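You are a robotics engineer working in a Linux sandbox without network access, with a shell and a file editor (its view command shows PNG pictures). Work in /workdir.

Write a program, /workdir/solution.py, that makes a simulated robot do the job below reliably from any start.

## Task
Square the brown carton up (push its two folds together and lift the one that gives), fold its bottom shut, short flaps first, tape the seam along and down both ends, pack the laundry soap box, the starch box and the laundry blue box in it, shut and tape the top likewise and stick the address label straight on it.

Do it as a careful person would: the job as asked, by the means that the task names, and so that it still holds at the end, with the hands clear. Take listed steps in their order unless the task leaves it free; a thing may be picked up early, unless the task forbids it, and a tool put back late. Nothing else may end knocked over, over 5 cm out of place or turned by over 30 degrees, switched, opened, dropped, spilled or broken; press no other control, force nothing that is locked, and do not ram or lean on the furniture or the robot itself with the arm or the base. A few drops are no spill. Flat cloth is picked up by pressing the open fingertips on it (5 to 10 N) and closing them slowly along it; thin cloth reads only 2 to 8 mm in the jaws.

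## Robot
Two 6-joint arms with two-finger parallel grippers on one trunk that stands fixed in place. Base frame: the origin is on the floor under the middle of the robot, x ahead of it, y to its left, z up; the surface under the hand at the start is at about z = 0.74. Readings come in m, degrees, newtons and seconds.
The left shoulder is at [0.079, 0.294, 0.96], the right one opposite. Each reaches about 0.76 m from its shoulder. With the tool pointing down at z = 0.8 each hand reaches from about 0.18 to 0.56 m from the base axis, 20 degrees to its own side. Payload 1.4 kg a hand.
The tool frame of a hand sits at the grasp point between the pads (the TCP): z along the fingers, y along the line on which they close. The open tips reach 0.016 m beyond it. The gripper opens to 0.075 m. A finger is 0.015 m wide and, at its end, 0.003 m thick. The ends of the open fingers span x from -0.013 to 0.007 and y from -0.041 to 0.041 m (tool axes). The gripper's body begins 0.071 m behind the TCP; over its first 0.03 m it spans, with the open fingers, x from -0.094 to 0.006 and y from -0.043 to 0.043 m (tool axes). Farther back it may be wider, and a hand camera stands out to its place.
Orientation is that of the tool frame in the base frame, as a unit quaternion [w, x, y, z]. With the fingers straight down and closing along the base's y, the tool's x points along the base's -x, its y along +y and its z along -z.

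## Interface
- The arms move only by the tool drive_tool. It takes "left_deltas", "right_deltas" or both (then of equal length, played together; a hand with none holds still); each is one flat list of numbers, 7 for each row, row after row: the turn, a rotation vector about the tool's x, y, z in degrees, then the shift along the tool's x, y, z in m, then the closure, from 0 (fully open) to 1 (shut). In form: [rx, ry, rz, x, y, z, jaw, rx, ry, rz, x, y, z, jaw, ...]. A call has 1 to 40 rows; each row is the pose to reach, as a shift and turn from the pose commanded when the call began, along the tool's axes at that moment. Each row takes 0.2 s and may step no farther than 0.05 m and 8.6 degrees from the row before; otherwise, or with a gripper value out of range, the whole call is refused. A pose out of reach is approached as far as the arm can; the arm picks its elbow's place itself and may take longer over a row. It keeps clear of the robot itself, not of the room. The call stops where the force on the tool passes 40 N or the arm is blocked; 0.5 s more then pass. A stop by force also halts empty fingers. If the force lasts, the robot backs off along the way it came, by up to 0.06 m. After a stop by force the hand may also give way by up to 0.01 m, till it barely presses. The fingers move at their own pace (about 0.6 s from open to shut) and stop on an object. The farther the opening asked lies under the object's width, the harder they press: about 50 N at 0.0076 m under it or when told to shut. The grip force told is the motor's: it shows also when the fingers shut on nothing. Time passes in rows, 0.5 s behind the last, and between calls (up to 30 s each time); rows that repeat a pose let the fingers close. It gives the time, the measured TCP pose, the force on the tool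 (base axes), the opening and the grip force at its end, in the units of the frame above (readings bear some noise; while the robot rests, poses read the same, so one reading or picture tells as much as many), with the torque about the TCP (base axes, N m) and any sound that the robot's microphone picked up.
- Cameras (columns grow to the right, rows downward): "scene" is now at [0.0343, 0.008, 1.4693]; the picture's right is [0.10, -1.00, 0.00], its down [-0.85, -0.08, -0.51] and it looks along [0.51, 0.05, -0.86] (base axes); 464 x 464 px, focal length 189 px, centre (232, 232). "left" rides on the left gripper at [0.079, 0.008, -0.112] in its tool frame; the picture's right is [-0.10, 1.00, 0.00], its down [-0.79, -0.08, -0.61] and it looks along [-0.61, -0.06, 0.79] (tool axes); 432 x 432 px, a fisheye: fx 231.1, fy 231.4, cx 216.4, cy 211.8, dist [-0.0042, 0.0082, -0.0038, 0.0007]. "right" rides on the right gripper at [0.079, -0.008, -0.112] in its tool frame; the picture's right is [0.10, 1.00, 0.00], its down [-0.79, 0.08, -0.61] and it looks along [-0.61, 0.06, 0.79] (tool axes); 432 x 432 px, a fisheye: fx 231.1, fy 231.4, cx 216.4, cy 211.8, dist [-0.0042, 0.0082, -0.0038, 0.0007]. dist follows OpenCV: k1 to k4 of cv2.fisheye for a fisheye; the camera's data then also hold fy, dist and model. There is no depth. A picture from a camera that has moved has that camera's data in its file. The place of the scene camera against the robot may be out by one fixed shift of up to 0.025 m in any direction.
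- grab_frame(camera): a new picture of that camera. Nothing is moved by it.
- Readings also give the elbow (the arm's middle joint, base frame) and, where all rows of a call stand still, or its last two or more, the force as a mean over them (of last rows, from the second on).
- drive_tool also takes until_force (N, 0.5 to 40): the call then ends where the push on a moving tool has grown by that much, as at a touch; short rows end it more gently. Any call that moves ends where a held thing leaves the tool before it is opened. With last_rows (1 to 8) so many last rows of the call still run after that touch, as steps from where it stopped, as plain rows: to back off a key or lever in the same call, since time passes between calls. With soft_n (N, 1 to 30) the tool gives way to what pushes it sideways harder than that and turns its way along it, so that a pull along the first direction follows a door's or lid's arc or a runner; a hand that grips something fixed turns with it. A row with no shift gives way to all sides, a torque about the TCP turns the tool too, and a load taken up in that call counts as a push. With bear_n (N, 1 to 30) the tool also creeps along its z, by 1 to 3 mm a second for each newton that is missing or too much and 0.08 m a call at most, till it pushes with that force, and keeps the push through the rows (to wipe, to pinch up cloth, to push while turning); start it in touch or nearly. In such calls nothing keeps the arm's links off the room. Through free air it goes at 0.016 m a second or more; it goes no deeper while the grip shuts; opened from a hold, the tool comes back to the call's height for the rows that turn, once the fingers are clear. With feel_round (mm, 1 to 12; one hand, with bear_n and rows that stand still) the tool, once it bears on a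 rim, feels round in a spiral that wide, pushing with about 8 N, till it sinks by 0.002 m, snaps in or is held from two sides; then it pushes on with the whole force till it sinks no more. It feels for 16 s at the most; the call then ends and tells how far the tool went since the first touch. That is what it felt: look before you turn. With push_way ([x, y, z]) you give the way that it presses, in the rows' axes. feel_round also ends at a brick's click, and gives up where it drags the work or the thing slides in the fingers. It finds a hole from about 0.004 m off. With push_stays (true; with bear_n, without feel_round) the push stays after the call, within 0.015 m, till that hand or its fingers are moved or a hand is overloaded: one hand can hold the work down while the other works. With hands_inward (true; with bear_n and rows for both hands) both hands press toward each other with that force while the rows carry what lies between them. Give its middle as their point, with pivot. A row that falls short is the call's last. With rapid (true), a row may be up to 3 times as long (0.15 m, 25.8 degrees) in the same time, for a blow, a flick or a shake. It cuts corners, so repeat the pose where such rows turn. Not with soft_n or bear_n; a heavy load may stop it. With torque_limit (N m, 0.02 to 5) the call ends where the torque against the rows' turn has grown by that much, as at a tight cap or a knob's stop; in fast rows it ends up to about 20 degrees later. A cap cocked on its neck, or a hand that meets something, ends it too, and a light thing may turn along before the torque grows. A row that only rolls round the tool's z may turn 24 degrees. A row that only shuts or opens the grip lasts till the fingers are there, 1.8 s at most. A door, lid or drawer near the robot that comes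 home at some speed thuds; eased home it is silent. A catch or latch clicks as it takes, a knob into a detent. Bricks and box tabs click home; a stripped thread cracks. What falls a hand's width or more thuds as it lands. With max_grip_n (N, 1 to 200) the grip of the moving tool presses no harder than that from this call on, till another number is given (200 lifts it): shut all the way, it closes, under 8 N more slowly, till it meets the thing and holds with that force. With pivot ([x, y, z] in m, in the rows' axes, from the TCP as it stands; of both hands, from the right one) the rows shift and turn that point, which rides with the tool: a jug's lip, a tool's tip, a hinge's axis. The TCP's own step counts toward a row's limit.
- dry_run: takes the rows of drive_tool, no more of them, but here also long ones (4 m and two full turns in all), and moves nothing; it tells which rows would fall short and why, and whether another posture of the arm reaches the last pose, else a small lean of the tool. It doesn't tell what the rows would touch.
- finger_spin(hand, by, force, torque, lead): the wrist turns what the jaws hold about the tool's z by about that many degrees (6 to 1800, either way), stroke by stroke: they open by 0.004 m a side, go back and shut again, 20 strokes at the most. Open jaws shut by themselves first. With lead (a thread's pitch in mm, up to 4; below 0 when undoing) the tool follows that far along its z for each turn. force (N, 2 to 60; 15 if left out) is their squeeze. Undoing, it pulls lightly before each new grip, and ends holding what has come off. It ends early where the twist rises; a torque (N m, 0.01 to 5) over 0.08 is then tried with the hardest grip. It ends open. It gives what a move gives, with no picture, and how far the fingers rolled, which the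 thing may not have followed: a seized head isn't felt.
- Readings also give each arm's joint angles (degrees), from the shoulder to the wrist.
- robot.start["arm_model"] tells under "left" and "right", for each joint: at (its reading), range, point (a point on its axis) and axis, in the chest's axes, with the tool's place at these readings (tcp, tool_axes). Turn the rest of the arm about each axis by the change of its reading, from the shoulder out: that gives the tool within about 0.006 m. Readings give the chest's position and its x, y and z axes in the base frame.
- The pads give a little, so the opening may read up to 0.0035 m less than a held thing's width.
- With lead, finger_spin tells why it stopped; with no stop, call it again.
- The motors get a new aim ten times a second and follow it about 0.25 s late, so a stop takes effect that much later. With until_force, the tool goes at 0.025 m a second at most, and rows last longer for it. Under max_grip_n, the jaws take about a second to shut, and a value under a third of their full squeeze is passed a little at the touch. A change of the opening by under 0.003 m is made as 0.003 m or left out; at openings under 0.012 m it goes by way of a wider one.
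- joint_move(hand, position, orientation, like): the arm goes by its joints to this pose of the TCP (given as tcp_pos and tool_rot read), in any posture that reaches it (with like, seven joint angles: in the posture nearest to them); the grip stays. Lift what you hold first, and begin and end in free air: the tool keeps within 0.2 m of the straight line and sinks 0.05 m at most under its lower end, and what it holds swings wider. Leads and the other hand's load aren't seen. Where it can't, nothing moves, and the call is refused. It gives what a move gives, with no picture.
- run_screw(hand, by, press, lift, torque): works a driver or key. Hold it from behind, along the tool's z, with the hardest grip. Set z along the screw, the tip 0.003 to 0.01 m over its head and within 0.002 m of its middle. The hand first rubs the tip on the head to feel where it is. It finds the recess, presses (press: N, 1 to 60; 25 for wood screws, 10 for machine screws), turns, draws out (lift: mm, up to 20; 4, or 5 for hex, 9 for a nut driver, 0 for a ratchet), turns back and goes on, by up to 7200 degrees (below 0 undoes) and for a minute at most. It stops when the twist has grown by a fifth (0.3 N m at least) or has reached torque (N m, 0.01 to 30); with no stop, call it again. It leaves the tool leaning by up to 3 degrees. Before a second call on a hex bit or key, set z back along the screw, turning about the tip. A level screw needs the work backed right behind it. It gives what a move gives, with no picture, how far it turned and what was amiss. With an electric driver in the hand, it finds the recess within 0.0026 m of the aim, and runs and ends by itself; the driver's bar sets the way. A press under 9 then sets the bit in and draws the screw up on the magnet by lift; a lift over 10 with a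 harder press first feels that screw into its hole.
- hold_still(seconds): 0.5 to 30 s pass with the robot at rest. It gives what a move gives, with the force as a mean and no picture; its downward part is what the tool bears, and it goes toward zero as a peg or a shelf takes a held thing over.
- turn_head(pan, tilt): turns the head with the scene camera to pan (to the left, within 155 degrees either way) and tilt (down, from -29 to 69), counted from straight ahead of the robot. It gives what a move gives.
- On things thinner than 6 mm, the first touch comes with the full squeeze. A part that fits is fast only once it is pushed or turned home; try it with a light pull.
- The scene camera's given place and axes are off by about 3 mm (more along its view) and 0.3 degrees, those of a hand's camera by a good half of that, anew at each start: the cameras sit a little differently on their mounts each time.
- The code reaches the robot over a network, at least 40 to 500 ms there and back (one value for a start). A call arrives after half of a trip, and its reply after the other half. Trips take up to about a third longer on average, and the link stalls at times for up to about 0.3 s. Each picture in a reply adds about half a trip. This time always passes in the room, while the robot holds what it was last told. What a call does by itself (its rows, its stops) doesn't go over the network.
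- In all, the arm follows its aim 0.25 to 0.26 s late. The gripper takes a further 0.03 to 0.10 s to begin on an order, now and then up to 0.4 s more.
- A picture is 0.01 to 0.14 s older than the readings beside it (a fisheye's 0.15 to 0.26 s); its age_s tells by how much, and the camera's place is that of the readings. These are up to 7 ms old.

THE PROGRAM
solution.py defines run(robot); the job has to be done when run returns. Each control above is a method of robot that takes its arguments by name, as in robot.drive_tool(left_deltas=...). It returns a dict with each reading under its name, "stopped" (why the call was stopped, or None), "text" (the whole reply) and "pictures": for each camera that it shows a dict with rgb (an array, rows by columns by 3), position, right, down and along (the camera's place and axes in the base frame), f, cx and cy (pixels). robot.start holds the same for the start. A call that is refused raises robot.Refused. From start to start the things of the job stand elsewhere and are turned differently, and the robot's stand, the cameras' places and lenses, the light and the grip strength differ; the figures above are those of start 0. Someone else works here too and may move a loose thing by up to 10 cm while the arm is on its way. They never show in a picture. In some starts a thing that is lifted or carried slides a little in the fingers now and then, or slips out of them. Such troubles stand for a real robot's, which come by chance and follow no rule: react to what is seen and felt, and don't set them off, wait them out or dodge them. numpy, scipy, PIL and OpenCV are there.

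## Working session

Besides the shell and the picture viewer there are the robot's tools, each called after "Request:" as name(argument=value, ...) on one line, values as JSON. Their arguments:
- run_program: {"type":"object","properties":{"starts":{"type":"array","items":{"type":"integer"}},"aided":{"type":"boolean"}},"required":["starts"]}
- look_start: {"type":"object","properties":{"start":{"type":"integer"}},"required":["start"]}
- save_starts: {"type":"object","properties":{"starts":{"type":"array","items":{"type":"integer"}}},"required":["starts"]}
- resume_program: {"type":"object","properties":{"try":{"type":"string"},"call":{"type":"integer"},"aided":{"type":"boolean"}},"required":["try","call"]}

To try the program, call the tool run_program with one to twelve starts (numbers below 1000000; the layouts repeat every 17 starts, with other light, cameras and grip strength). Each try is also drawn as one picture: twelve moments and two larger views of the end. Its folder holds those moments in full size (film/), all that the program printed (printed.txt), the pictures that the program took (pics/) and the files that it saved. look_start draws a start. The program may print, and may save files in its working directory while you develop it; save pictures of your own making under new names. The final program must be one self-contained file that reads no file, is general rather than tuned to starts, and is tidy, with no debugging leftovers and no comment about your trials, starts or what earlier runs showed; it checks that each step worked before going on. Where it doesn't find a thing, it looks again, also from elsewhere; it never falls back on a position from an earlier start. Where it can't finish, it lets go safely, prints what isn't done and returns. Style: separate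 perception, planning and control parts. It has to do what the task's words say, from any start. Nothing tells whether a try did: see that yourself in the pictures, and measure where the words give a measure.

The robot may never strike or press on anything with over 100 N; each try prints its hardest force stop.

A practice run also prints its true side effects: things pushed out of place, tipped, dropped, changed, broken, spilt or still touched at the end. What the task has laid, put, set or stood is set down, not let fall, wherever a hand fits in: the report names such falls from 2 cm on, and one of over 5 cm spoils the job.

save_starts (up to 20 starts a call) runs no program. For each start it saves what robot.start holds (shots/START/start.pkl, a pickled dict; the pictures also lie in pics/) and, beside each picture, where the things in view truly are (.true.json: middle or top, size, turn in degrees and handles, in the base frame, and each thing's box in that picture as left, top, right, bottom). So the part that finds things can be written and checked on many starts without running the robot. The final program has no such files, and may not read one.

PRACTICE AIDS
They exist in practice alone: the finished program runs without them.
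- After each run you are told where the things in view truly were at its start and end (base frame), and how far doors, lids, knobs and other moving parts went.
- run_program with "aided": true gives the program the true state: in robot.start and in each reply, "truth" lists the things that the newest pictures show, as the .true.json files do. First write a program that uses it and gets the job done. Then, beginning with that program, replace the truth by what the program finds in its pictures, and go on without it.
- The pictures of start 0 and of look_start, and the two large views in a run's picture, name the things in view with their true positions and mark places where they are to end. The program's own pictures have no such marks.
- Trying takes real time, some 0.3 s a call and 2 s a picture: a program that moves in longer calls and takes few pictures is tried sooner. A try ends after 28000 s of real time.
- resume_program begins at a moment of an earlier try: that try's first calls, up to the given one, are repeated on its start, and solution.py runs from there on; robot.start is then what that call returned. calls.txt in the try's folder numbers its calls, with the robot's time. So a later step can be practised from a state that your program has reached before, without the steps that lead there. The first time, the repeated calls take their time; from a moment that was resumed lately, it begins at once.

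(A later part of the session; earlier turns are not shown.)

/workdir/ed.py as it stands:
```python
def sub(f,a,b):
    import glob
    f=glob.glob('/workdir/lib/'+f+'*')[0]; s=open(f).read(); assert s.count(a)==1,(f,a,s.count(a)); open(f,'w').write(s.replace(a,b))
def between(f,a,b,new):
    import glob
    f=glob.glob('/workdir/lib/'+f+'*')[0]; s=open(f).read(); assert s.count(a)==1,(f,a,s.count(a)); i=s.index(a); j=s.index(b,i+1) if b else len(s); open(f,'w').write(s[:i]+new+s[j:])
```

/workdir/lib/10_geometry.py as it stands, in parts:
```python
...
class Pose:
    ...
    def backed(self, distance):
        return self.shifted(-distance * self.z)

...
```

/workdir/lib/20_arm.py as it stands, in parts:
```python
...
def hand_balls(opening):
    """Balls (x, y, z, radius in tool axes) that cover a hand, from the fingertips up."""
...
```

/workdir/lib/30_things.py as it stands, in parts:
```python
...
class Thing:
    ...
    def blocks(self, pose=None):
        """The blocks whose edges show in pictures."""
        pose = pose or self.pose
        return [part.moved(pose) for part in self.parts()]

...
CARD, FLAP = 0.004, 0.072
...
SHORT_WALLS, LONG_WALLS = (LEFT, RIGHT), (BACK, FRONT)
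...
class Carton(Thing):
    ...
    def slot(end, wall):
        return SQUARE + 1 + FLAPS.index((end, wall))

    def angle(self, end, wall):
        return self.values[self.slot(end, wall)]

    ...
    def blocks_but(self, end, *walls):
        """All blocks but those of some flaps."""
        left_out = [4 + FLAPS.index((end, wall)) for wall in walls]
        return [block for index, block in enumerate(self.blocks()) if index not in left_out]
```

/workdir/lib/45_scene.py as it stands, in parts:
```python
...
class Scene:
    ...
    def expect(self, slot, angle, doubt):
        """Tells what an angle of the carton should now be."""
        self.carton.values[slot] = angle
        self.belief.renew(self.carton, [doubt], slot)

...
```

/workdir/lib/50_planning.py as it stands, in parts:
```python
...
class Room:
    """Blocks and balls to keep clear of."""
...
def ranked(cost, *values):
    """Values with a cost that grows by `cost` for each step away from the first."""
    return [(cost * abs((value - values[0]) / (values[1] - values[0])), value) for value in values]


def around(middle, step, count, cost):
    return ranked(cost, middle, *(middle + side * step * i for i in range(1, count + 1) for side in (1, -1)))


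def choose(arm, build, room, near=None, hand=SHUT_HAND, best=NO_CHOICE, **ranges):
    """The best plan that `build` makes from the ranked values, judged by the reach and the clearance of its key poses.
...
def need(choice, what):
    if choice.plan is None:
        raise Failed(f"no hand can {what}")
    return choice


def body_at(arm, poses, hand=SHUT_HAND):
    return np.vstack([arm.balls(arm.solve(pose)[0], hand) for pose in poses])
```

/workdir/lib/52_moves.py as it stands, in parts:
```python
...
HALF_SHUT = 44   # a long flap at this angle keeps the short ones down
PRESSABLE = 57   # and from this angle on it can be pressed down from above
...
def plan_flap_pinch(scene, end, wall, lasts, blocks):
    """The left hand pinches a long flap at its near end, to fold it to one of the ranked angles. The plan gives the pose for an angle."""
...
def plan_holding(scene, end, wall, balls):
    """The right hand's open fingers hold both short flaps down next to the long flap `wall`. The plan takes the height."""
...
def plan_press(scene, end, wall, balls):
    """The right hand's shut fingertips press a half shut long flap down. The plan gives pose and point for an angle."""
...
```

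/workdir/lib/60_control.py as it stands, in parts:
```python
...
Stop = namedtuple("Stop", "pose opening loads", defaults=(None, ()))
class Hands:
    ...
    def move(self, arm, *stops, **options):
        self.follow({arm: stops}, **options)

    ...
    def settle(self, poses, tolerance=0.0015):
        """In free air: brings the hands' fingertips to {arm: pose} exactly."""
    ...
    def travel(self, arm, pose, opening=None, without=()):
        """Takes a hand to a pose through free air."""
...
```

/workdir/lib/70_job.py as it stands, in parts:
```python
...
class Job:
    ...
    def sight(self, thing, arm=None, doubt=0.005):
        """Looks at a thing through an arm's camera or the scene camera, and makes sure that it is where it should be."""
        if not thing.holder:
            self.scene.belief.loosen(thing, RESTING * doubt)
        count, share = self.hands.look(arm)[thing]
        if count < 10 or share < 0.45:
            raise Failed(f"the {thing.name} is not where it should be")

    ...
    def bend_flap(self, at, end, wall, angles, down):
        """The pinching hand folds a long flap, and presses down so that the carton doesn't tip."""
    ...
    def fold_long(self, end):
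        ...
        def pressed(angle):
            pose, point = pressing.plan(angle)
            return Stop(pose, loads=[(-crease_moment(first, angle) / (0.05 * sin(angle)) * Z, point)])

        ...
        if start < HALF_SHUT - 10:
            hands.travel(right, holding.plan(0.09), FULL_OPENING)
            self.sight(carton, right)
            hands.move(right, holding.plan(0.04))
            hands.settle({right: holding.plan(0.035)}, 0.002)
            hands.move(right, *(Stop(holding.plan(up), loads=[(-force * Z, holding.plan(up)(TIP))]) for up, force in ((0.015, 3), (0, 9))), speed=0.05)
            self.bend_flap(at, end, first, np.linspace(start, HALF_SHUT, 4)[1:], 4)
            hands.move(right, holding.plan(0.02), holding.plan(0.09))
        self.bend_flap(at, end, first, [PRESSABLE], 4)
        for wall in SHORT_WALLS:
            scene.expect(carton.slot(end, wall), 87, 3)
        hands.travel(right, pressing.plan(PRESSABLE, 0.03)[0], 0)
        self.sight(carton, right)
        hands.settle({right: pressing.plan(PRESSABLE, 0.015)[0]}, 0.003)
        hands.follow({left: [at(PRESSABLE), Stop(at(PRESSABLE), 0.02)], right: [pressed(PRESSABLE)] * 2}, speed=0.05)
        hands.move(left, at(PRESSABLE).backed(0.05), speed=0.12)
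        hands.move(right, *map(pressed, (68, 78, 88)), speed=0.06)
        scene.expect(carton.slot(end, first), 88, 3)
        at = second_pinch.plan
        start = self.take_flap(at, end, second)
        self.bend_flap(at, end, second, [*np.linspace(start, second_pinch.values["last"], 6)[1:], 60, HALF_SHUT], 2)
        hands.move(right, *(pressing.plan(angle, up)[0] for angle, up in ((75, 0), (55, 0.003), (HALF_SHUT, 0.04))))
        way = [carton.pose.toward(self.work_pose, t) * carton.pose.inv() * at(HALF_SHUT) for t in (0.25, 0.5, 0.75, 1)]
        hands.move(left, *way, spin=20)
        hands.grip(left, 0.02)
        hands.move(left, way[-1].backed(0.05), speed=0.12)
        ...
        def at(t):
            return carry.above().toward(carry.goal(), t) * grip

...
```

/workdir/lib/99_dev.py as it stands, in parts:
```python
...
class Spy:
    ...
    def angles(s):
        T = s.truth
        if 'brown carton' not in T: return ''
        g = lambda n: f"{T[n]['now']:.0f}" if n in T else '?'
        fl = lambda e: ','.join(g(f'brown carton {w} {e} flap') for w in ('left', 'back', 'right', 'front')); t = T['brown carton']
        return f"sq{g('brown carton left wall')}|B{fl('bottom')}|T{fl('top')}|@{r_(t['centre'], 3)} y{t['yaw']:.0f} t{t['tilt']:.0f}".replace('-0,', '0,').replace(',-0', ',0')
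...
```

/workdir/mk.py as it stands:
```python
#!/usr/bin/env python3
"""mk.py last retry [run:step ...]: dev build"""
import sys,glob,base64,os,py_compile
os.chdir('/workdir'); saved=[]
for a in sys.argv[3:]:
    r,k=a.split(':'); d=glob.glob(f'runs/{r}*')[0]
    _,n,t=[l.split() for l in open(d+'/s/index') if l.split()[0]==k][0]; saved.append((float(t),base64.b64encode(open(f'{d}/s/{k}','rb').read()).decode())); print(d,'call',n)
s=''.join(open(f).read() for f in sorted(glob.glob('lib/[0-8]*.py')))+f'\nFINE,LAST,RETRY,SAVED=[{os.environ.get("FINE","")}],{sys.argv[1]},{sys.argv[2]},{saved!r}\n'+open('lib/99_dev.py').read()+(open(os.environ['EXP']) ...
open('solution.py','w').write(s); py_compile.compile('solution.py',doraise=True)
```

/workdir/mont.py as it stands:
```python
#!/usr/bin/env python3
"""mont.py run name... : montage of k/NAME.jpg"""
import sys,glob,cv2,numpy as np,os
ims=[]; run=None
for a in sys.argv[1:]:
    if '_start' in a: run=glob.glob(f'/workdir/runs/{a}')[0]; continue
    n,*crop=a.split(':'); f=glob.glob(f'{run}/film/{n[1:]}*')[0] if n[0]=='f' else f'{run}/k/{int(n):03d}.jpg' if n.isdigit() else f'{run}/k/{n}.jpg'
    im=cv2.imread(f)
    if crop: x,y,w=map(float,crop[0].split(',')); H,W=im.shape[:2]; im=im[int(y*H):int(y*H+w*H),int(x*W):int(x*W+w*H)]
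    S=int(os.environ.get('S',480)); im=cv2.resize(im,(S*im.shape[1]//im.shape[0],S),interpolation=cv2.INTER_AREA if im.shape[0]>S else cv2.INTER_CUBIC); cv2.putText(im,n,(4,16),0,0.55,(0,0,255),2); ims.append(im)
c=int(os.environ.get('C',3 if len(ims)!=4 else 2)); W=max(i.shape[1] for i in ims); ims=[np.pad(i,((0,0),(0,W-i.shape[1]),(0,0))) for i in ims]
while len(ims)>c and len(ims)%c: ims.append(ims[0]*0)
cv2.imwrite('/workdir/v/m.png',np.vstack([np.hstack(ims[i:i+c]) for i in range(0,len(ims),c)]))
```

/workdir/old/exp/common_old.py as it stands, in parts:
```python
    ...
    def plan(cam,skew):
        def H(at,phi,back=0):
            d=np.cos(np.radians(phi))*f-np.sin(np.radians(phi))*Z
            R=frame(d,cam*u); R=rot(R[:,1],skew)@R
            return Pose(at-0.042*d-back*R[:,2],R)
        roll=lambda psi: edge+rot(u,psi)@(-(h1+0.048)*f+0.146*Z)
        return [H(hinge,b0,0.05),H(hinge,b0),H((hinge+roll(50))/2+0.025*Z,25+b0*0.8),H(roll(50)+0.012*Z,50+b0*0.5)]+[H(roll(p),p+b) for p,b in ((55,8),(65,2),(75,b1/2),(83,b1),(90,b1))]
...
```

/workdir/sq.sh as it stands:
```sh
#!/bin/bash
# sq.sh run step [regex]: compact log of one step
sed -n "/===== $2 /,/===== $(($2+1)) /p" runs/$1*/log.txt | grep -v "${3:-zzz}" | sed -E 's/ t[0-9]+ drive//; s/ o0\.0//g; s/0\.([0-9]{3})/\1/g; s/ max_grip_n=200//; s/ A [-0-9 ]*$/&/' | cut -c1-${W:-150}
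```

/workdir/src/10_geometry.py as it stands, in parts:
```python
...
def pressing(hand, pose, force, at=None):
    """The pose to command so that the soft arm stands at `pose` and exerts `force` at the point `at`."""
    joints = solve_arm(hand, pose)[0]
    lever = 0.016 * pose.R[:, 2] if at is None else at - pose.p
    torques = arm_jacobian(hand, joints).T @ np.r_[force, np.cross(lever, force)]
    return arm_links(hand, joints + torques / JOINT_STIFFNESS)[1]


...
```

```bash
cd /workdir; W=170 ./sq.sh 074_start0 6; ./mont.py 074_start0 end_scene end_left end_right
```

```text
67 # ===== 6 fold the long flaps of the bottom real 0
67 # plan_long_flaps left c1.2 skew=78 last=57 left c2.4 skew=60 last=74 right c1.7 lean=15 inset=045 turn=0 right c0.5 along=025 turn=0 lean=16 (0s)
68 R23 R[113 -517 1.000 F 0 -2 0] sq87 B73,-6,74,-2 T0,1,0,0 @350 -195 859 y-62 t90
69 L20 L[420 -011 989 F -1 1 1 o38.5] 
70 look left carton 86/0.73 [-3 5 1] A 88 68 -6 71 0 0 0 0 0
71 L3 L[424 -026 986 F -2 2 -1 o38.5] 
72 L4 L[439 -057 980 F -2 2 -0 o38.5] 
73 L1 L[440 -058 982 F -1 1 -0 o2.4] B73,-6,74,-1 @349 -192 859 y-63 t90
74 R14 R[381 -179 1.013 F -0 -0 2 o74.5] B73,-5,74,-1
75 look right carton 210/0.84 [-2 5 1] A 87 70 -6 71 0 0 0 0 0
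76 R5 R[385 -177 960 F -0 0 1 o74.5] 
77 R2 R[385 -177 952 F 2 0 1 o74.5] 
78 R2 R[385 -178 954 F 2 1 0 o74.5] 
79 R7 R[382 -178 915 F 1 -0 2 o74.5] B96,-5,96,-2 @349 -193 859 y-63 t90
80 L13 L[399 -081 965 F -2 1 5 o2.4] B96,43,96,-2 @349 -195 859 y-64 t90
81 R8 R[384 -178 1.010 F -3 -2 -1 o74.5] B83,43,88,-2 @349 -194 859 y-64 t90
82 L4 L[390 -085 955 F -1 1 3 o2.4] B86,57,89,-2 @350 -195 859 y-64 t90
83 R3 R[457 -175 983 F -2 -0 0] 
84 look right carton 177/0.83 [-2 5 1] A 87 83 56 86 0 0 0 0 0
85 R2 R[460 -178 969 F -1 1 1] 
86 L5 R5 L[394 -088 959 F -1 1 2 o19.6] R[460 -180 944 F 0 0 2] B83,40,88,-1 T0,0,0,0 @326 -200 859 y-70 t90
87 L4 L[365 -046 959 F -1 -1 -0 o19.6] B80,31,88,-1 @310 -190 859 y-65 t90
88 R4 R[450 -184 921 F 1 2 14] B80,30,88,-1 @295 -192 862 y-72 t91
89 L13 L[289 -085 1.010 F 0 -1 1 o39.5] T0,0,0,1
90 look left carton 88/0.57 [40 -16 -2] A 87 82 88 88 0 0 0 0 0
91 L5 L[252 -133 1.005 F -0 2 -1 o39.5] sq88 B80,28,88,-2 T0,1,0,1 @285 -215 859 y-61 t90
92 L2 L[254 -133 1.004 F -0 2 0 o39.5] B80,28,88,-1 @285 -216 859 y-61 t90
93 L4 L[273 -153 982 F -1 3 0 o39.5] B80,28,88,-2 @282 -220 859 y-56 t90
94 L2 L[273 -155 984 F -0 3 -1 o39.5] 
95 L1 L[272 -156 984 F 1 -1 2] 
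95 # FAILED Failed('the hand has not got hold of the flap') 
```

```bash
cd /workdir; cat lib/52_moves.py
```

```text
# ============================================================================
# Planning: the moves of the job. A plan gives poses from what is known when it is called.
# ============================================================================


def tip_on(point, R):
    """The pose with axes R whose shut fingertips stand on the level of `point`."""
    return tool_at(point + (0.007 * abs(R[2, 0]) + 0.003 * abs(R[2, 1])) * Z, R, TIP)


TIP_CORNERS = TIP + np.array(list(product((-0.007, 0.007), (-0.003, 0.003), (0.0,))))
FLAT = 2   # the angle of the flat carton


def plan_squaring(scene, last):
    """A corner of a fingertip on each fold of the flat carton; as it opens, the carton is moved to where there is room.

    Returns each hand's choice, whose plan gives the pose and the fold's place for an angle, and the carton's shift.
    """
    carton = scene.carton

    def finger(arm, along, shift, fore, lean, turn, high_lean):
        def axes(outward, turn):
            return rot(Y, turn) @ rot(Z, -arm.side * outward) @ rot(X, -fore) @ frame(-Y, -Z)

        def foremost(R):
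            corners = TIP_CORNERS @ R.T
            index = np.argmin(arm.side * corners[:, 0])
            return TIP_CORNERS[index], corners[index, 1] - corners[:, 1].min()

        def at(angle, out=0.0, up=0.0):
            moved, R = carton.pose * Pose(shift * ramp(angle, 30, 85)), axes(np.interp(angle, (12, 75), (lean, high_lean)), turn)
            corner, height = foremost(R)
            fold = vec(LENGTH / 2, height - CARD, along) if arm.side > 0 else vec(-LENGTH / 2 - WIDTH * cos(angle), WIDTH * sin(angle), along)
            point = moved(fold + vec(arm.side * out, up - WIDTH / 2, 0))
            return tool_at(point, moved.R @ R, corner), point

        if max(foremost(axes(lean, turn + error))[1] for error in (-7, 7)) > 0.0055:
            return None, ()
        if opened.gap(carried((carton.pose * Pose(shift)).inv() * at(90)[0], SHUT_HAND[-CAMERA:])) < 0.01:
            return None, ()
        keys = ((FLAT, 0.012), (FLAT, 0.012, 0.04), (45,), (90,), (90, 0.03, 0.03) if arm.side > 0 else (last,))
        return at, (at(*key)[0] for key in keys)

    def place_cost(shift):
        shape, pose = Carton(), carton.pose * Pose(shift)
        shape.values[SQUARE] = last
        crowded = lack(others.gap(cover(shape.blocks(pose))), 0.025)
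        return 25 * crowded + 15 * norm(shift) + 12 * lack(pose(-0.12 * Z)[0] - 0.22, 0.1) + 25 * (not on_table(scene, pose.p[None], 0.04))

    others, table = Room.of(scene, None, (carton, scene.table)), Room([scene.table])
    opened = Room(scene.imagine(Pose(), {}).carton.blocks())
    shifts = [vec(-slide, 0, ahead) for slide in np.arange(0, 0.14, 0.03) for ahead in np.arange(-0.03, 0.13, 0.03)]
    shifts = sorted(((place_cost(shift), shift) for shift in shifts), key=lambda item: item[0])
    best = (2 * NO_CHOICE.cost, NO_CHOICE, NO_CHOICE)
    for (cost_a, shift), (cost_b, along) in product(shifts[:10], around(0, 0.03, 1, 1.5)):
        cost, choices = cost_a + cost_b, []
        for arm in scene.arms:
            if cost < best[0]:
                choices.append(choose(arm, partial(finger, arm, along, shift), others, table, best=NO_CHOICE._replace(cost=best[0] - cost),
                                      fore=ranked(0.7, 15, 0, 30, 45) + [(2, -15)], turn=ranked(0.0, 0, 15, -15) + [(1.5, 30), (1.5, -30)],
                                      lean=ranked(1.0, 38, 30, 46) + [(5.0, 22)],
                                      high_lean=ranked(1.0, 35, 45, 55, 65) if arm.side > 0 else ranked(1.0, 35, 25, 45)))
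                cost += choices[-1].cost
        if cost < best[0] and all(choice.plan for choice in choices):
            best = (cost, *choices, shift)
    return need(best[1], "reach the left fold"), need(best[2], "reach the right fold"), best[3]


def standing(place, yaw, end):
    """The carton's pose on the table with that end up; with its bottom up it stands on the top flaps."""
    return Pose((*place[:2], TABLE_Z + HEIGHT / 2 + (FLAP if end == BOTTOM else CARD / 2)), frame(end * Z, heading(yaw)))


def resting(carton, place, R, lift=0.0):
    """The carton's pose with axes R whose lowest corner is `lift` over the table."""
    lowest = min(block.corners()[:, 2].min() for block in carton.blocks(Pose(R=R)))
    return Pose((*place[:2], TABLE_Z + lift - lowest), R)


def swept_cost(scene, poses):
    room = Room.of(scene, None, (scene.carton, scene.table))
    return 25 * lack(room.gap(np.vstack([cover(scene.carton.blocks(pose)) for pose in poses])), 0.02)


def pinch(skew, camera, along, height):
    """The tool in a flap's frame as it pinches the flap: from the free edge at `skew` 0, from an end at 90."""
    return tool_at(vec(along, 0, height), rot(Y, skew) @ frame(-Z, camera * X), vec(0, 0, 0.012))


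def upper_wall(carton):
    return max(range(4), key=lambda wall: (carton.pose * carton.wall(wall)[0]).p[2])


Turn = namedtuple("Turn", "entry poses goal")


def plan_turn(scene, end, goal):
    """One hand pinches the upper flap of the lying carton and stands the carton up at `goal`, or half a turn from it."""
    carton, wall = scene.carton, upper_wall(scene.carton)
    start, axis = carton.pose, cross(end * carton.pose.z, Z)
    times, others = np.linspace(0, 1, 11), Room(carton.blocks_but(end, wall))

    def build(way, camera, skew, bend, ease):
        grip = pinch(skew, camera, 0, 0.03)
        poses = [pose * carton.flap(end, wall, angle) * grip for pose, angle in zip(way[1:], np.interp(times, (0, ease), (bend, 0)))]

        def entry(depth):
            """The open hand with its tips so far in from the flap's edge, and the pinch."""
            held = carton.pose * carton.flap(end, wall, bend) * grip
            flap = carton.pose * carton.flap(end, wall, carton.angle(end, wall))
            return tool_at(flap(vec(0, 0, FLAP - depth)), held.R, TIP), held

        if others.gap(carried(entry(0.04)[0], OPEN_HAND)) < 0.004:
            return None, ()
        return Turn(entry, poses + [way[-1] * carton.flap(end, wall, 0) * grip], way[-1]), [entry(-0.02)[0], *poses[::2], poses[-1]]

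    best = NO_CHOICE
    for flip, wait, lift in product((0, 180), (0.0, 0.3, 0.6), (0.015, 0.05)):
        yaw = wrap(yaw_of(goal.x) + flip - yaw_of(rot(axis, 90) @ start.x))
        if abs(yaw) < 130:
            turns = [rot(Z, yaw * ramp(t, wait, 1)) @ rot(axis, 90 * ramp(t, 0, 0.8)) @ start.R for t in times]
            way = [start] + [resting(carton, start.p + t * (goal.p - start.p), R, lift * ramp(t, 0, 0.2)) for t, R in zip(times, turns)]
            way.append(goal.turned(rot(Z, flip)))
            cost = swept_cost(scene, way[2:]) + 30 * lift
            for arm in scene.arms:
                best = choose(arm, build, Room.of(scene, arm, (carton, *scene.arms)), best=best, way=[(cost, way)], camera=ranked(0, 1, -1),
                              skew=around(0, 12, 4, 1.0), bend=ranked(1.0, -25, -35, -15, -45, -5), ease=ranked(0.2, 0.5, 0.9))
    return need(best, "stand the carton up")


def crease_moment(wall, angle):
    return (0.55 if wall in SHORT_WALLS else 0.8) * math.radians(0.384 * angle + 4.7)


FINGER_BACK = unit((-0.045, 0, -0.05))
STROKE = (0, 10, 20, 30, 41, 52, 62, 72, 80, 90, 100, 110, 118, 126, 134)   # far past shut, since the crease springs back
HALF_SHUT = 44   # a long flap at this angle keeps the short ones down
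PRESSABLE = 57   # and from this angle on it can be pressed down from above


def plan_stroke(scene, end, wall):
    """The sloping back of the shut fingers rides a short flap down. The plan gives the pose and the load for an angle."""
    carton = scene.carton

    def build(side, along, roll):
        def at(angle):
            hinge, flap = carton.pose * carton.hinge(end, wall), carton.pose * carton.flap(end, wall, angle)
            tilt = np.interp(angle, (0, 50, 70, 80, 100, 122), (27, 37, 40, 38, 28, 20))
            lap = 0.024 * (angle <= 42 + tilt)
            point = flap(vec(along, -CARD / 2, FLAP - 0.024 + lap))
            force = 1.0 + crease_moment(wall, max(angle, 12)) / max(hinge.inv()(point)[1], 0.017)
            R = rot(hinge.y, side) @ pointing(yaw_of(hinge.y), -tilt, roll)
            return tool_at(point, R, TIP - 0.008 * X + lap * FINGER_BACK), (-force * Z, point)

        return at, (at(angle)[0] for angle in (70, 0, 50, STROKE[-1]))

    best = NO_CHOICE
    for arm in scene.arms[::-1]:
        best = choose(arm, build, Room.of(scene, arm, (carton, *scene.arms)), Room(carton.blocks_but(end, *SHORT_WALLS)), best=best,
                      side=around(0, 8, 3, 0.7), along=around(0, 0.01, 2, 0.8), roll=around(0, 15, 2, 0.7))
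    return need(best, "fold a short flap")


def plan_flap_pinch(scene, end, wall, lasts, blocks):
    """The left hand pinches a long flap at its near end, to fold it to one of the ranked angles. The plan gives the pose for an angle."""
    carton = scene.carton
    near = -np.sign((carton.pose * carton.hinge(end, wall)).x @ seam_of(carton, end).x)

    def build(skew, last):
        def at(angle):
            return carton.pose * carton.flap(end, wall, angle) * pinch(near * skew, near, near * 0.074, 0.056)

        start = at(carton.angle(end, wall))
        return at, (at(last), at(HALF_SHUT), start, start.backed(0.05))

    room = Room.of(scene, scene.left, (carton, scene.right))
    return need(choose(scene.left, build, room, Room(blocks), hand_balls(CARD), skew=around(60, 6, 3, 0.4), last=lasts), "pinch a long flap")


def plan_holding(scene, end, wall, balls):
    """The right hand's open fingers hold both short flaps down next to the long flap `wall`. The plan takes the height."""
    carton = scene.carton

    def build(lean, inset, turn):
        def at(height):
            hinge = carton.pose * carton.hinge(end, wall)
            return tool_at(hinge(vec(0, inset, height)), pointing(yaw_of(hinge.y) + turn, lean), TIP - 0.003 * X)

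        return at, (at(0), at(0.09))

    room, near = Room.of(scene, scene.right, (carton, scene.left), balls), Room(carton.blocks_but(end, *SHORT_WALLS))
    return need(choose(scene.right, build, room, near, OPEN_HAND, lean=around(15, 5, 2, 1.0), inset=ranked(1.5, 0.04, 0.045, 0.035),
                       turn=around(0, 12, 1, 2.0)), "hold the short flaps")


def plan_press(scene, end, wall, balls):
    """The right hand's shut fingertips press a half shut long flap down. The plan gives pose and point for an angle."""
    carton = scene.carton

    def build(along, turn, lean):
        def at(angle, up=0.0):
            point = (carton.pose * carton.flap(end, wall, angle))(vec(0, -CARD / 2, 0.05)) + along * seam_of(carton, end).x + up * Z
            R = pointing(yaw_of(-(carton.pose * carton.hinge(end, wall)).y) + turn, lean)
            return tool_at(point, R, TIP + 0.007 * X), point

        return at, (at(90)[0], at(HALF_SHUT, 0.03)[0])

    room = Room.of(scene, scene.right, (carton, scene.left), balls)
    return need(choose(scene.right, build, room, Room(carton.blocks_but(end, wall, *SHORT_WALLS)), along=around(0.025, 0.015, 1, 0.5),
                       turn=around(0, 12, 2, 0.5), lean=around(10, 6, 2, 0.5)), "press a long flap down")


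def long_walls(carton):
    """The long wall on the left arm's side, then the other."""
    return sorted(LONG_WALLS, key=lambda wall: -(carton.pose * carton.wall(wall)[0]).p @ seam_of(carton, TOP).y)


def plan_long_flaps(scene, end):
    """The left hand's pinch on each long flap, the right hand's hold on the short flaps and its press on the first long one."""
    carton, (first, second) = scene.carton, long_walls(scene.carton)
    pinches = (plan_flap_pinch(scene, end, first, [(0, PRESSABLE)], carton.blocks_but(end, first, *SHORT_WALLS)),
               plan_flap_pinch(scene, end, second, ranked(1.5, 78, 74, 70), carton.blocks()[:4]))
    early, late = (body_at(scene.left, [choice.plan(0), choice.plan(choice.values["last"])]) for choice in pinches)
    return *pinches, plan_holding(scene, end, second, early), plan_press(scene, end, first, np.vstack([early, late]))


def seam_of(carton, end):
    """A frame on the middle of the shut flaps, with x to the end that is far from the left arm and z up."""
    pose = carton.pose
    return Pose(pose(end * (HEIGHT + CARD) / 2 * Z), frame(Z, pose.x * np.sign(pose.x @ heading(-50))))


def plan_pincer(scene, end):
    """The left hand's fingers press both long flaps down at the near end. The plan gives pose, point and opening as they go from 0 to 1."""
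    carton = scene.carton

    def build(tilt, along):
        def at(progress, up=0.0):
            seam = seam_of(carton, end)
            angles = [90 - (1 - progress) * (90 - min(carton.angle(end, wall), 60)) for wall in long_walls(carton)]
            spots = [(side * (FLAP + CARD / 2 * cos(angle) - 0.058 * sin(angle)), 0.058 * cos(angle) + CARD / 2 * (sin(angle) - 1))
                     for side, angle in zip((1, -1), angles)]
            point = seam(vec(along, *np.mean(spots, axis=0) + (0, up)))
            return tool_at(point, pointing(yaw_of(seam.x), tilt), TIP + 0.002 * X), point, min(spots[0][0] - spots[1][0], FULL_OPENING)

        return at, (at(1)[0], at(0, 0.03)[0])

    room = Room.of(scene, scene.left, (carton, scene.gun, scene.right), gun_sweep(scene, end, GUN_KEYS[:4]))
    return need(choose(scene.left, build, room, hand=hand_balls(0.03), tilt=around(45, 7, 3, 0.5), along=ranked(1.0, -0.055, -0.065, -0.045)),
                "hold the seam")


def plan_touch(scene, arm, points, balls):
    """A pose in which the shut fingertips stand on one of the ranked points of the carton, with the arm clear of `balls`."""
    def build(point, azimuth, tilt):
        pose = tip_on(point, pointing(azimuth, tilt))
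        return pose, (pose, pose.shifted(0.04 * Z))

    room = Room.of(scene, arm, (scene.carton, scene.gun, *scene.arms), balls)
    return need(choose(arm, build, room, point=points, azimuth=around(yaw_of(points[0][1] - arm.mount), 12, 5, 0.2),
                       tilt=ranked(0.7, 10, 25, 40, 50, 58, 65)), "press on the carton")


def gun_at(seam, x, z, lean):
    """The gun's pose with its roller at x, z of the seam's frame, leaning toward the near end."""
    return seam * tool_at(vec(x, 0, z), rot(Y, -lean) @ frame(-Y, -Z), ROLLER)


GUN_KEYS = ((0.135, -0.03, 14), (0.116, -0.045, 11), (0.1, 0.018, 13), (0.025, 0.012, 20), (-0.035, 0.012, 28),
            (-0.096, 0.012, 42), (-0.12, 0.005, 57), (-0.116, -0.055, 53), (-0.123, -0.06, 38))


def handle_grip(turn, tilt):
    """The tool in the gun's frame, tilted toward the nose; at `turn` 180 the camera rides on the nose's side."""
    return Pose((-0.055, HANDLE.pose.p[1], -0.002), pointing(0, tilt, turn))


TAPING_GRIP = handle_grip(180, 15)


def gun_sweep(scene, end, keys):
    """Balls over the right arm and the gun at these places along the seam."""
    seam, load = seam_of(scene.carton, end), np.vstack([hand_balls(0.02), carried(TAPING_GRIP.inv(), scene.gun.balls())])
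    return body_at(scene.right, [gun_at(seam, *key) * TAPING_GRIP for key in keys], load)


def plan_anchor(scene, end):
    """The left hand holds the carton down beside the tape while the gun goes down the near end."""
    seam = seam_of(scene.carton, end)
    points = [(cost, seam(vec(x, 0.054, 0))) for cost, x in ranked(1.0, -0.03, 0.0, -0.06, 0.03)]
    return plan_touch(scene, scene.left, points, gun_sweep(scene, end, GUN_KEYS[3:]))


SQUEEZE_OPENING = 0.055
SQUEEZING_HAND = hand_balls(SQUEEZE_OPENING)


def plan_squeeze(scene):
    """Both hands hold the carton by two opposite walls and lay it over, with the open flaps to the robot.

    Returns the carton's way and each hand's choice, whose plan gives the hand's pose at a pose of the carton.
    """
    carton, start = scene.carton, scene.carton.pose
    best = (2 * NO_CHOICE.cost, None, [NO_CHOICE])
    walls = Room(carton.blocks())
    for (axis, span), (cost_a, yaw), (cost_b, slide) in product(((start.x, LENGTH), (start.y, WIDTH)), around(0, 20, 2, 0.7), ranked(1.0, 0.03, 0, 0.06)):
        left = axis * np.sign(axis[1])
        ahead = cross(left, Z)
        way = [resting(carton, start.p + t * slide * X, rot(Z, yaw * ramp(t, 0, 0.5)) @ rot(left, 90 * t) @ start.R, 0.015) for t in np.linspace(0, 1, 7)]
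        way = [start, *way, way[-1].shifted(-0.015 * Z)]
        cost, choices = cost_a + cost_b + swept_cost(scene, way), []
        for arm in scene.arms:
            def build(inward, dip, camera, outward=arm.side * left, ahead=ahead, span=span, way=way):
                R = frame(cos(inward) * (cos(dip) * ahead - sin(dip) * Z) - sin(inward) * outward, camera * outward)

                def at(pose, out=0.0):
                    return pose * Pose(R=start.R.T) * tool_at(outward * (span / 2 + CARD + out + 0.007 * cos(inward)), R, TIP)

                if walls.gap(carried(at(start), SQUEEZING_HAND[TIPS:])) < 0.004:
                    return None, ()
                return at, [at(start, 0.025), *(at(pose) for pose in way[1::2]), at(way[-1], 0.03)]

            if cost < best[0]:
                choices.append(choose(arm, build, Room.of(scene, arm, (carton, *scene.arms)), hand=SQUEEZING_HAND,
                                      inward=ranked(0.7, 65, 75, 55, 45, 85, 35), dip=around(15, 15, 3, 0.5), camera=ranked(0, 1, -1)))
                cost += choices[-1].cost + NO_CHOICE.cost * (choices[-1].plan is None)
        if cost < best[0]:
            best = (cost, way, choices)
    return best[1], [need(choice, "lay the carton over") for choice in best[2]]


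BOX_DEPTH, BOX_DROP = 0.012, 0.01
SLOTS = (vec(-0.04, 0.0), vec(0.047, 0.029), vec(0.047, -0.03))


def box_grip(box, turn, tilt):
    """The tool in a box's frame; with a tilt below 0 the camera is raised."""
    return tool_at((box.height - BOX_DEPTH) * Z, pointing(turn, tilt), TIP)


def box_width(box, turn):
    return box.parts()[0].size[1 if turn % 180 == 0 else 0]


Carry = namedtuple("Carry", "grip width above goal")


def plan_packing(scene, box, pose, arms):
    """Takes a box from `pose`, if that is given, to its place in the carton. `above` and `goal` give the box's poses."""
    carton, slot = scene.carton, SLOTS[scene.boxes.index(box)]
    width = box_width(box, 0)

    def inside():
        return Pose(carton.pose.p, seam_of(carton, TOP).R)

    def build(turn, tilt, lean, splay, swing):
        grip, side = box_grip(box, turn, tilt), np.sign(slot[1]) or 1
        R = rot(X, side * lean) @ rot(Z, turn + 180 * (slot[0] > 0) + side * splay)
        level = 1.5 * CARD + BOX_DROP - HEIGHT / 2 + box.height * cos(lean) + width / 2 * abs(sin(lean))
        above = Pose((slot[0], slot[1] / 2, HEIGHT / 2 + FLAP + box.height + 0.02), rot(X, swing) @ R)
        plan = Carry(grip, width, lambda: inside() * above, lambda: inside() * Pose((*slot, level), R))
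        taking = [pose * grip, (pose * grip).backed(0.07), pose.shifted(0.06 * Z) * grip] if pose else []
        if any(walls.gap(carried(key, OPEN_HAND)) < 0.015 for key in taking):
            return None, ()
        return plan, [plan.above().toward(plan.goal(), t) * grip for t in (0, 0.6, 1)] + taking

    best, walls = NO_CHOICE, Room(carton.blocks())
    for arm in arms:
        room, near = Room.of(scene, arm, (box, carton, scene.table, *scene.arms)), Room(carton.blocks() + [scene.table])
        best = choose(arm, build, room, near, hand_balls(width + 0.006), best, turn=ranked(0, 0, 180), tilt=around(-15, 4, 1, 0.3),
                      lean=ranked(0.5, 8, 14, 3) if slot[1] else around(0, 7, 2, 0.7), splay=ranked(1.0, 5, 9) if slot[1] else [(0, 0)],
                      swing=around(0, 12, 1, 1.0))
    return best


def plan_handing_on(scene, box):
    """Takes a box to a free place from which it can be packed."""
    size, room = box.parts()[0].size, Room.of(scene, None, (box, scene.table))
    spots = [Pose((x, y, box.pose.p[2]), rot(Z, yaw)) for x in np.arange(0.24, 0.52, 0.03) for y in np.arange(-0.15, 0.2, 0.03)
             for yaw in range(0, 180, 30)]
    spots = [(10 * norm(spot.p[:2] - (0.36, 0.02)) + 20 * lack(room.gap(cover(box.hull(spot))), 0.05), spot) for spot in spots
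             if on_table(scene, box.hull(spot)[0].corners(), 0.02)]
    best = NO_CHOICE
    for cost, spot in sorted(spots, key=lambda item: item[0])[:60]:
        if cost < best.cost:
            cost += plan_packing(scene, box, spot, scene.arms).cost

        def build(flip, turn, tilt, spot=spot):
            grip, goal = box_grip(box, turn, tilt), spot.turned(rot(Z, flip))
            plan = Carry(grip, box_width(box, turn), lambda: goal.shifted(0.06 * Z), lambda: goal)
            return plan, (box.pose * grip, box.pose.shifted(0.06 * Z) * grip, goal * grip, plan.above() * grip)

        for arm in scene.arms:
            best = choose(arm, build, Room.of(scene, arm, (box, scene.table, *scene.arms)), Room([scene.table]), OPEN_HAND, best,
                          flip=[(cost, 0), (cost, 180)], turn=ranked(0, 0, 180) + [(3, 90), (3, 270)] * int(size[0] < 0.065),
                          tilt=ranked(0.5, 10, 20, 0, 30, -10, 40, 50))
    return need(best, f"take the {box.name}")


def on_table(scene, points, margin):
    return bool(np.all(np.abs(scene.table.pose.inv()(points)[:, :2]) < scene.table.size[:2] / 2 - margin))


def label_place(carton):
    """Where the label is to lie: square on the top, with the end that the hand holds toward the robot."""
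    return seam_of(carton, TOP) * Pose((0, 0.025, 0.001), rot(Z, -90))


def plan_label(scene):
    """The left hand's pose in the label's frame: one with which it takes the label's free end and lays it on the carton."""
    source, place = scene.feeder.pose * LABEL.pose, label_place(scene.carton)

    def build(yaw, tilt, camera):
        R = frame(cos(tilt) * heading(90 + yaw) - sin(tilt) * Z, camera * heading(yaw))
        grip = tool_at(vec(np.clip(yaw / 30, -1, 1) * 0.022, 0.009 - LABEL.size[1] / 2, 0), R, vec(0, 0, 0.012))
        keys = [source * grip, (source * grip).backed(0.04), place * grip, (place * grip).backed(0.04), (place * grip).shifted(0.07 * Z)]
        return grip, keys

    room = Room.of(scene, scene.left, (scene.feeder, scene.carton, scene.right))
    return need(choose(scene.left, build, room, hand=hand_balls(0.026), yaw=around(0, 15, 3, 1.5), tilt=ranked(2.0, 14, 19, 24, 29),
                       camera=ranked(0, 1, -1)), "take the label")
```

```bash
cd /workdir; cat > /tmp/e1.py <<'EOF'
from ed import *
sub('52','''PRESSABLE = 57   # and from this angle on it can be pressed down from above
''','')
sub('52','''def plan_flap_pinch(scene, end, wall, lasts, blocks):
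    """The left hand pinches a long flap at its near end, to fold it to one of the ranked angles. The plan gives the pose for an angle."""''','''def plan_flap_pinch(scene, end, wall, blocks):
    """The left hand pinches a long flap at its near end, to fold it nearly shut. The plan gives the pose for an angle."""''')
sub('52','''    return need(choose(scene.left, build, room, Room(blocks), hand_balls(CARD), skew=around(60, 6, 3, 0.4), last=lasts), "pinch a long flap")''',
'''    return need(choose(scene.left, build, room, Room(blocks), hand_balls(CARD), skew=around(60, 6, 3, 0.4), last=ranked(1.5, 78, 74, 70)),
                "pinch a long flap")''')
sub('52','''    pinches = (plan_flap_pinch(scene, end, first, [(0, PRESSABLE)], carton.blocks_but(end, first, *SHORT_WALLS)),
               plan_flap_pinch(scene, end, second, ranked(1.5, 78, 74, 70), carton.blocks()[:4]))
    early, late = (body_at(scene.left, [choice.plan(0), choice.plan(choice.values["last"])]) for choice in pinches)
    return *pinches, plan_holding(scene, end, second, early), plan_press(scene, end, first, np.vstack([early, late]))''',
'''    pinches = (plan_flap_pinch(scene, end, first, carton.blocks_but(end, first, *SHORT_WALLS)), plan_flap_pinch(scene, end, second, carton.blocks()[:4]))
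    early = body_at(scene.left, [pinches[0].plan(0), pinches[0].plan(HALF_SHUT + 10)])
    late = body_at(scene.left, [pinches[1].plan(0), *(choice.plan(choice.values["last"]) for choice in pinches)])
    return *pinches, plan_holding(scene, end, second, early), plan_press(scene, end, first, late)''')
between('70','''        self.bend_flap(at, end, first, [PRESSABLE], 4)''','''        scene.expect(carton.slot(end, first), 88, 3)''','''        last = first_pinch.values["last"]
        self.bend_flap(at, end, first, np.linspace(max(start, HALF_SHUT), last, 4)[1:], 4)
        for wall in SHORT_WALLS:
            scene.expect(carton.slot(end, wall), 88, 3)
        hands.travel(right, pressing.plan(last, 0.035)[0], 0)
        self.sight(carton, right)
        hands.settle({right: pressing.plan(last, 0.015)[0]}, 0.003)
        hands.move(right, pressed(last), speed=0.05)
        hands.move(left, Stop(at(last), 0.012), at(last).backed(0.05))
        hands.move(right, pressed(89), speed=0.05)
''')
EOF
cat ed.py; python3 /tmp/e1.py; sed -n '/def fold_long/,/def press_seam/p' lib/70_job.py | sed -n 20,40p
```

```text
def sub(f,a,b):
    import glob
    f=glob.glob('/workdir/lib/'+f+'*')[0]; s=open(f).read(); assert s.count(a)==1,(f,a,s.count(a)); open(f,'w').write(s.replace(a,b))
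def between(f,a,b,new):
    import glob
    f=glob.glob('/workdir/lib/'+f+'*')[0]; s=open(f).read(); assert s.count(a)==1,(f,a,s.count(a)); i=s.index(a); j=s.index(b,i+1) if b else len(s); open(f,'w').write(s[:i]+new+s[j:])
            hands.move(right, *(Stop(holding.plan(up), loads=[(-force * Z, holding.plan(up)(TIP))]) for up, force in ((0.015, 3), (0, 9))), speed=0.05)
            self.bend_flap(at, end, first, np.linspace(start, HALF_SHUT, 4)[1:], 4)
            hands.move(right, holding.plan(0.02), holding.plan(0.09))
        last = first_pinch.values["last"]
        self.bend_flap(at, end, first, np.linspace(max(start, HALF_SHUT), last, 4)[1:], 4)
        for wall in SHORT_WALLS:
            scene.expect(carton.slot(end, wall), 88, 3)
        hands.travel(right, pressing.plan(last, 0.035)[0], 0)
        self.sight(carton, right)
        hands.settle({right: pressing.plan(last, 0.015)[0]}, 0.003)
        hands.move(right, pressed(last), speed=0.05)
        hands.move(left, Stop(at(last), 0.012), at(last).backed(0.05))
        hands.move(right, pressed(89), speed=0.05)
        scene.expect(carton.slot(end, first), 88, 3)
        at = second_pinch.plan
        start = self.take_flap(at, end, second)
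        self.bend_flap(at, end, second, [*np.linspace(start, second_pinch.values["last"], 6)[1:], 60, HALF_SHUT], 2)
        hands.move(right, *(pressing.plan(angle, up)[0] for angle, up in ((75, 0), (55, 0.003), (HALF_SHUT, 0.04))))
        way = [carton.pose.toward(self.work_pose, t) * carton.pose.inv() * at(HALF_SHUT) for t in (0.25, 0.5, 0.75, 1)]
        hands.move(left, *way, spin=20)
        hands.grip(left, 0.02)
```

```bash
cd /workdir; ./mk.py 30 0 072_start0:6 072_start5:6 072_start11:6 072_start3:2
```

```text
runs/072_start0 call 67
runs/072_start5 call 76
runs/072_start11 call 69
runs/072_start3 call 20
```

Request:
resume_program(try="072_start0", call=67, aided=true)

```text
start 0: the program ran to its end; ended at 328 s after 114 calls; force stops 0; side effects: order gun is still touched; picture: runs/075_start0/film.png
truly, at the start (base frame, m): brown carton middle [0.445, -0.088, 0.742], turned -88.0 degrees; laundry soap box middle [0.358, 0.17, 0.755], turned -145.0 degrees; brown carton inside top [0.403, -0.09, 0.813], turned -88.0 degrees; starch box middle [0.535, 0.088, 0.758], turned -168.0 degrees; laundry blue box middle [0.346, 0.267, 0.757], turned 44.0 degrees; address label middle [0.499, 0.217, 0.815], turned -71.0 degrees; brown carton left bottom flap middle [0.364, -0.061, 0.748], turned to 0.0 degrees (shut 90.0, open 0.0); label feeder middle [0.523, 0.225, 0.777], turned -71.0 degrees; brown carton front bottom flap middle [0.361, -0.092, 0.742], turned to 0.0 degrees (shut 90.0, open 0.0); brown carton left wall middle [0.444, -0.058, 0.748], turned to 2.0 degrees (shut 90.0, open 0.0); brown carton back bottom flap middle [0.366, -0.231, 0.751], turned to 0.0 degrees (shut 90.0, open 0.0); brown carton back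 wall middle [0.45, -0.228, 0.751], turned to 178.0 degrees (shut 90.0, open 0.0); brown carton left top flap middle [0.524, -0.055, 0.748], turned to 0.0 degrees (shut 90.0, open 0.0); brown carton front top flap middle [0.529, -0.085, 0.742], turned to 0.0 degrees (shut 90.0, open 0.0); brown carton back top flap middle [0.534, -0.225, 0.751], turned to 0.0 degrees (shut 90.0, open 0.0)
truly, at the end (base frame, m): brown carton middle [0.373, -0.207, 0.859], turned -53.0 degrees; laundry soap box middle [0.358, 0.17, 0.755], turned -145.0 degrees; brown carton inside top [0.43, -0.164, 0.901], turned -53.0 degrees; starch box middle [0.535, 0.088, 0.758], turned -168.0 degrees; laundry blue box middle [0.346, 0.267, 0.757], turned 44.0 degrees; address label middle [0.499, 0.217, 0.815], turned -71.0 degrees; blue tape gun middle [0.501, -0.581, 0.808], turned 30.0 degrees; brown carton front top flap middle [0.373, -0.207, 0.775], turned to 0.2 degrees (shut 90.0, open 0.0)
truly, parts that move: brown carton left bottom flap turns from 90 (shut) to 0 (open) degrees: 0 at the start, 0 to 97.2 on the way, 90 at the end; brown carton front bottom flap turns from 90 (shut) to 0 (open) degrees: 0 at the start, -1.5 to 90.4 on the way, 90.2 at the end; brown carton left wall turns from 90 (shut) to 0 (open) degrees: 2 at the start, 2 to 88.6 on the way, 88.6 at the end; brown carton back bottom flap turns from 90 (shut) to 0 (open) degrees: 0 at the start, -6.2 to 90.4 on the way, 90.3 at the end; brown carton back wall turns from 90 (shut) to 0 (open) degrees: 178 at the start, 91.4 to 178 on the way, 91.4 at the end; brown carton left top flap turns from 90 (shut) to 0 (open) degrees: 0 at the start, 0 to 0 on the way, 0 at the end; brown carton front top flap turns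 from 90 (shut) to 0 (open) degrees: 0 at the start, -0.2 to 1.4 on the way, 0.2 at the end; brown carton back top flap turns from 90 (shut) to 0 (open) degrees: 0 at the start, 0 to 2.5 on the way, 0.5 at the end
FAILED 7 tape the bottom the tape gun is not where it should be
```

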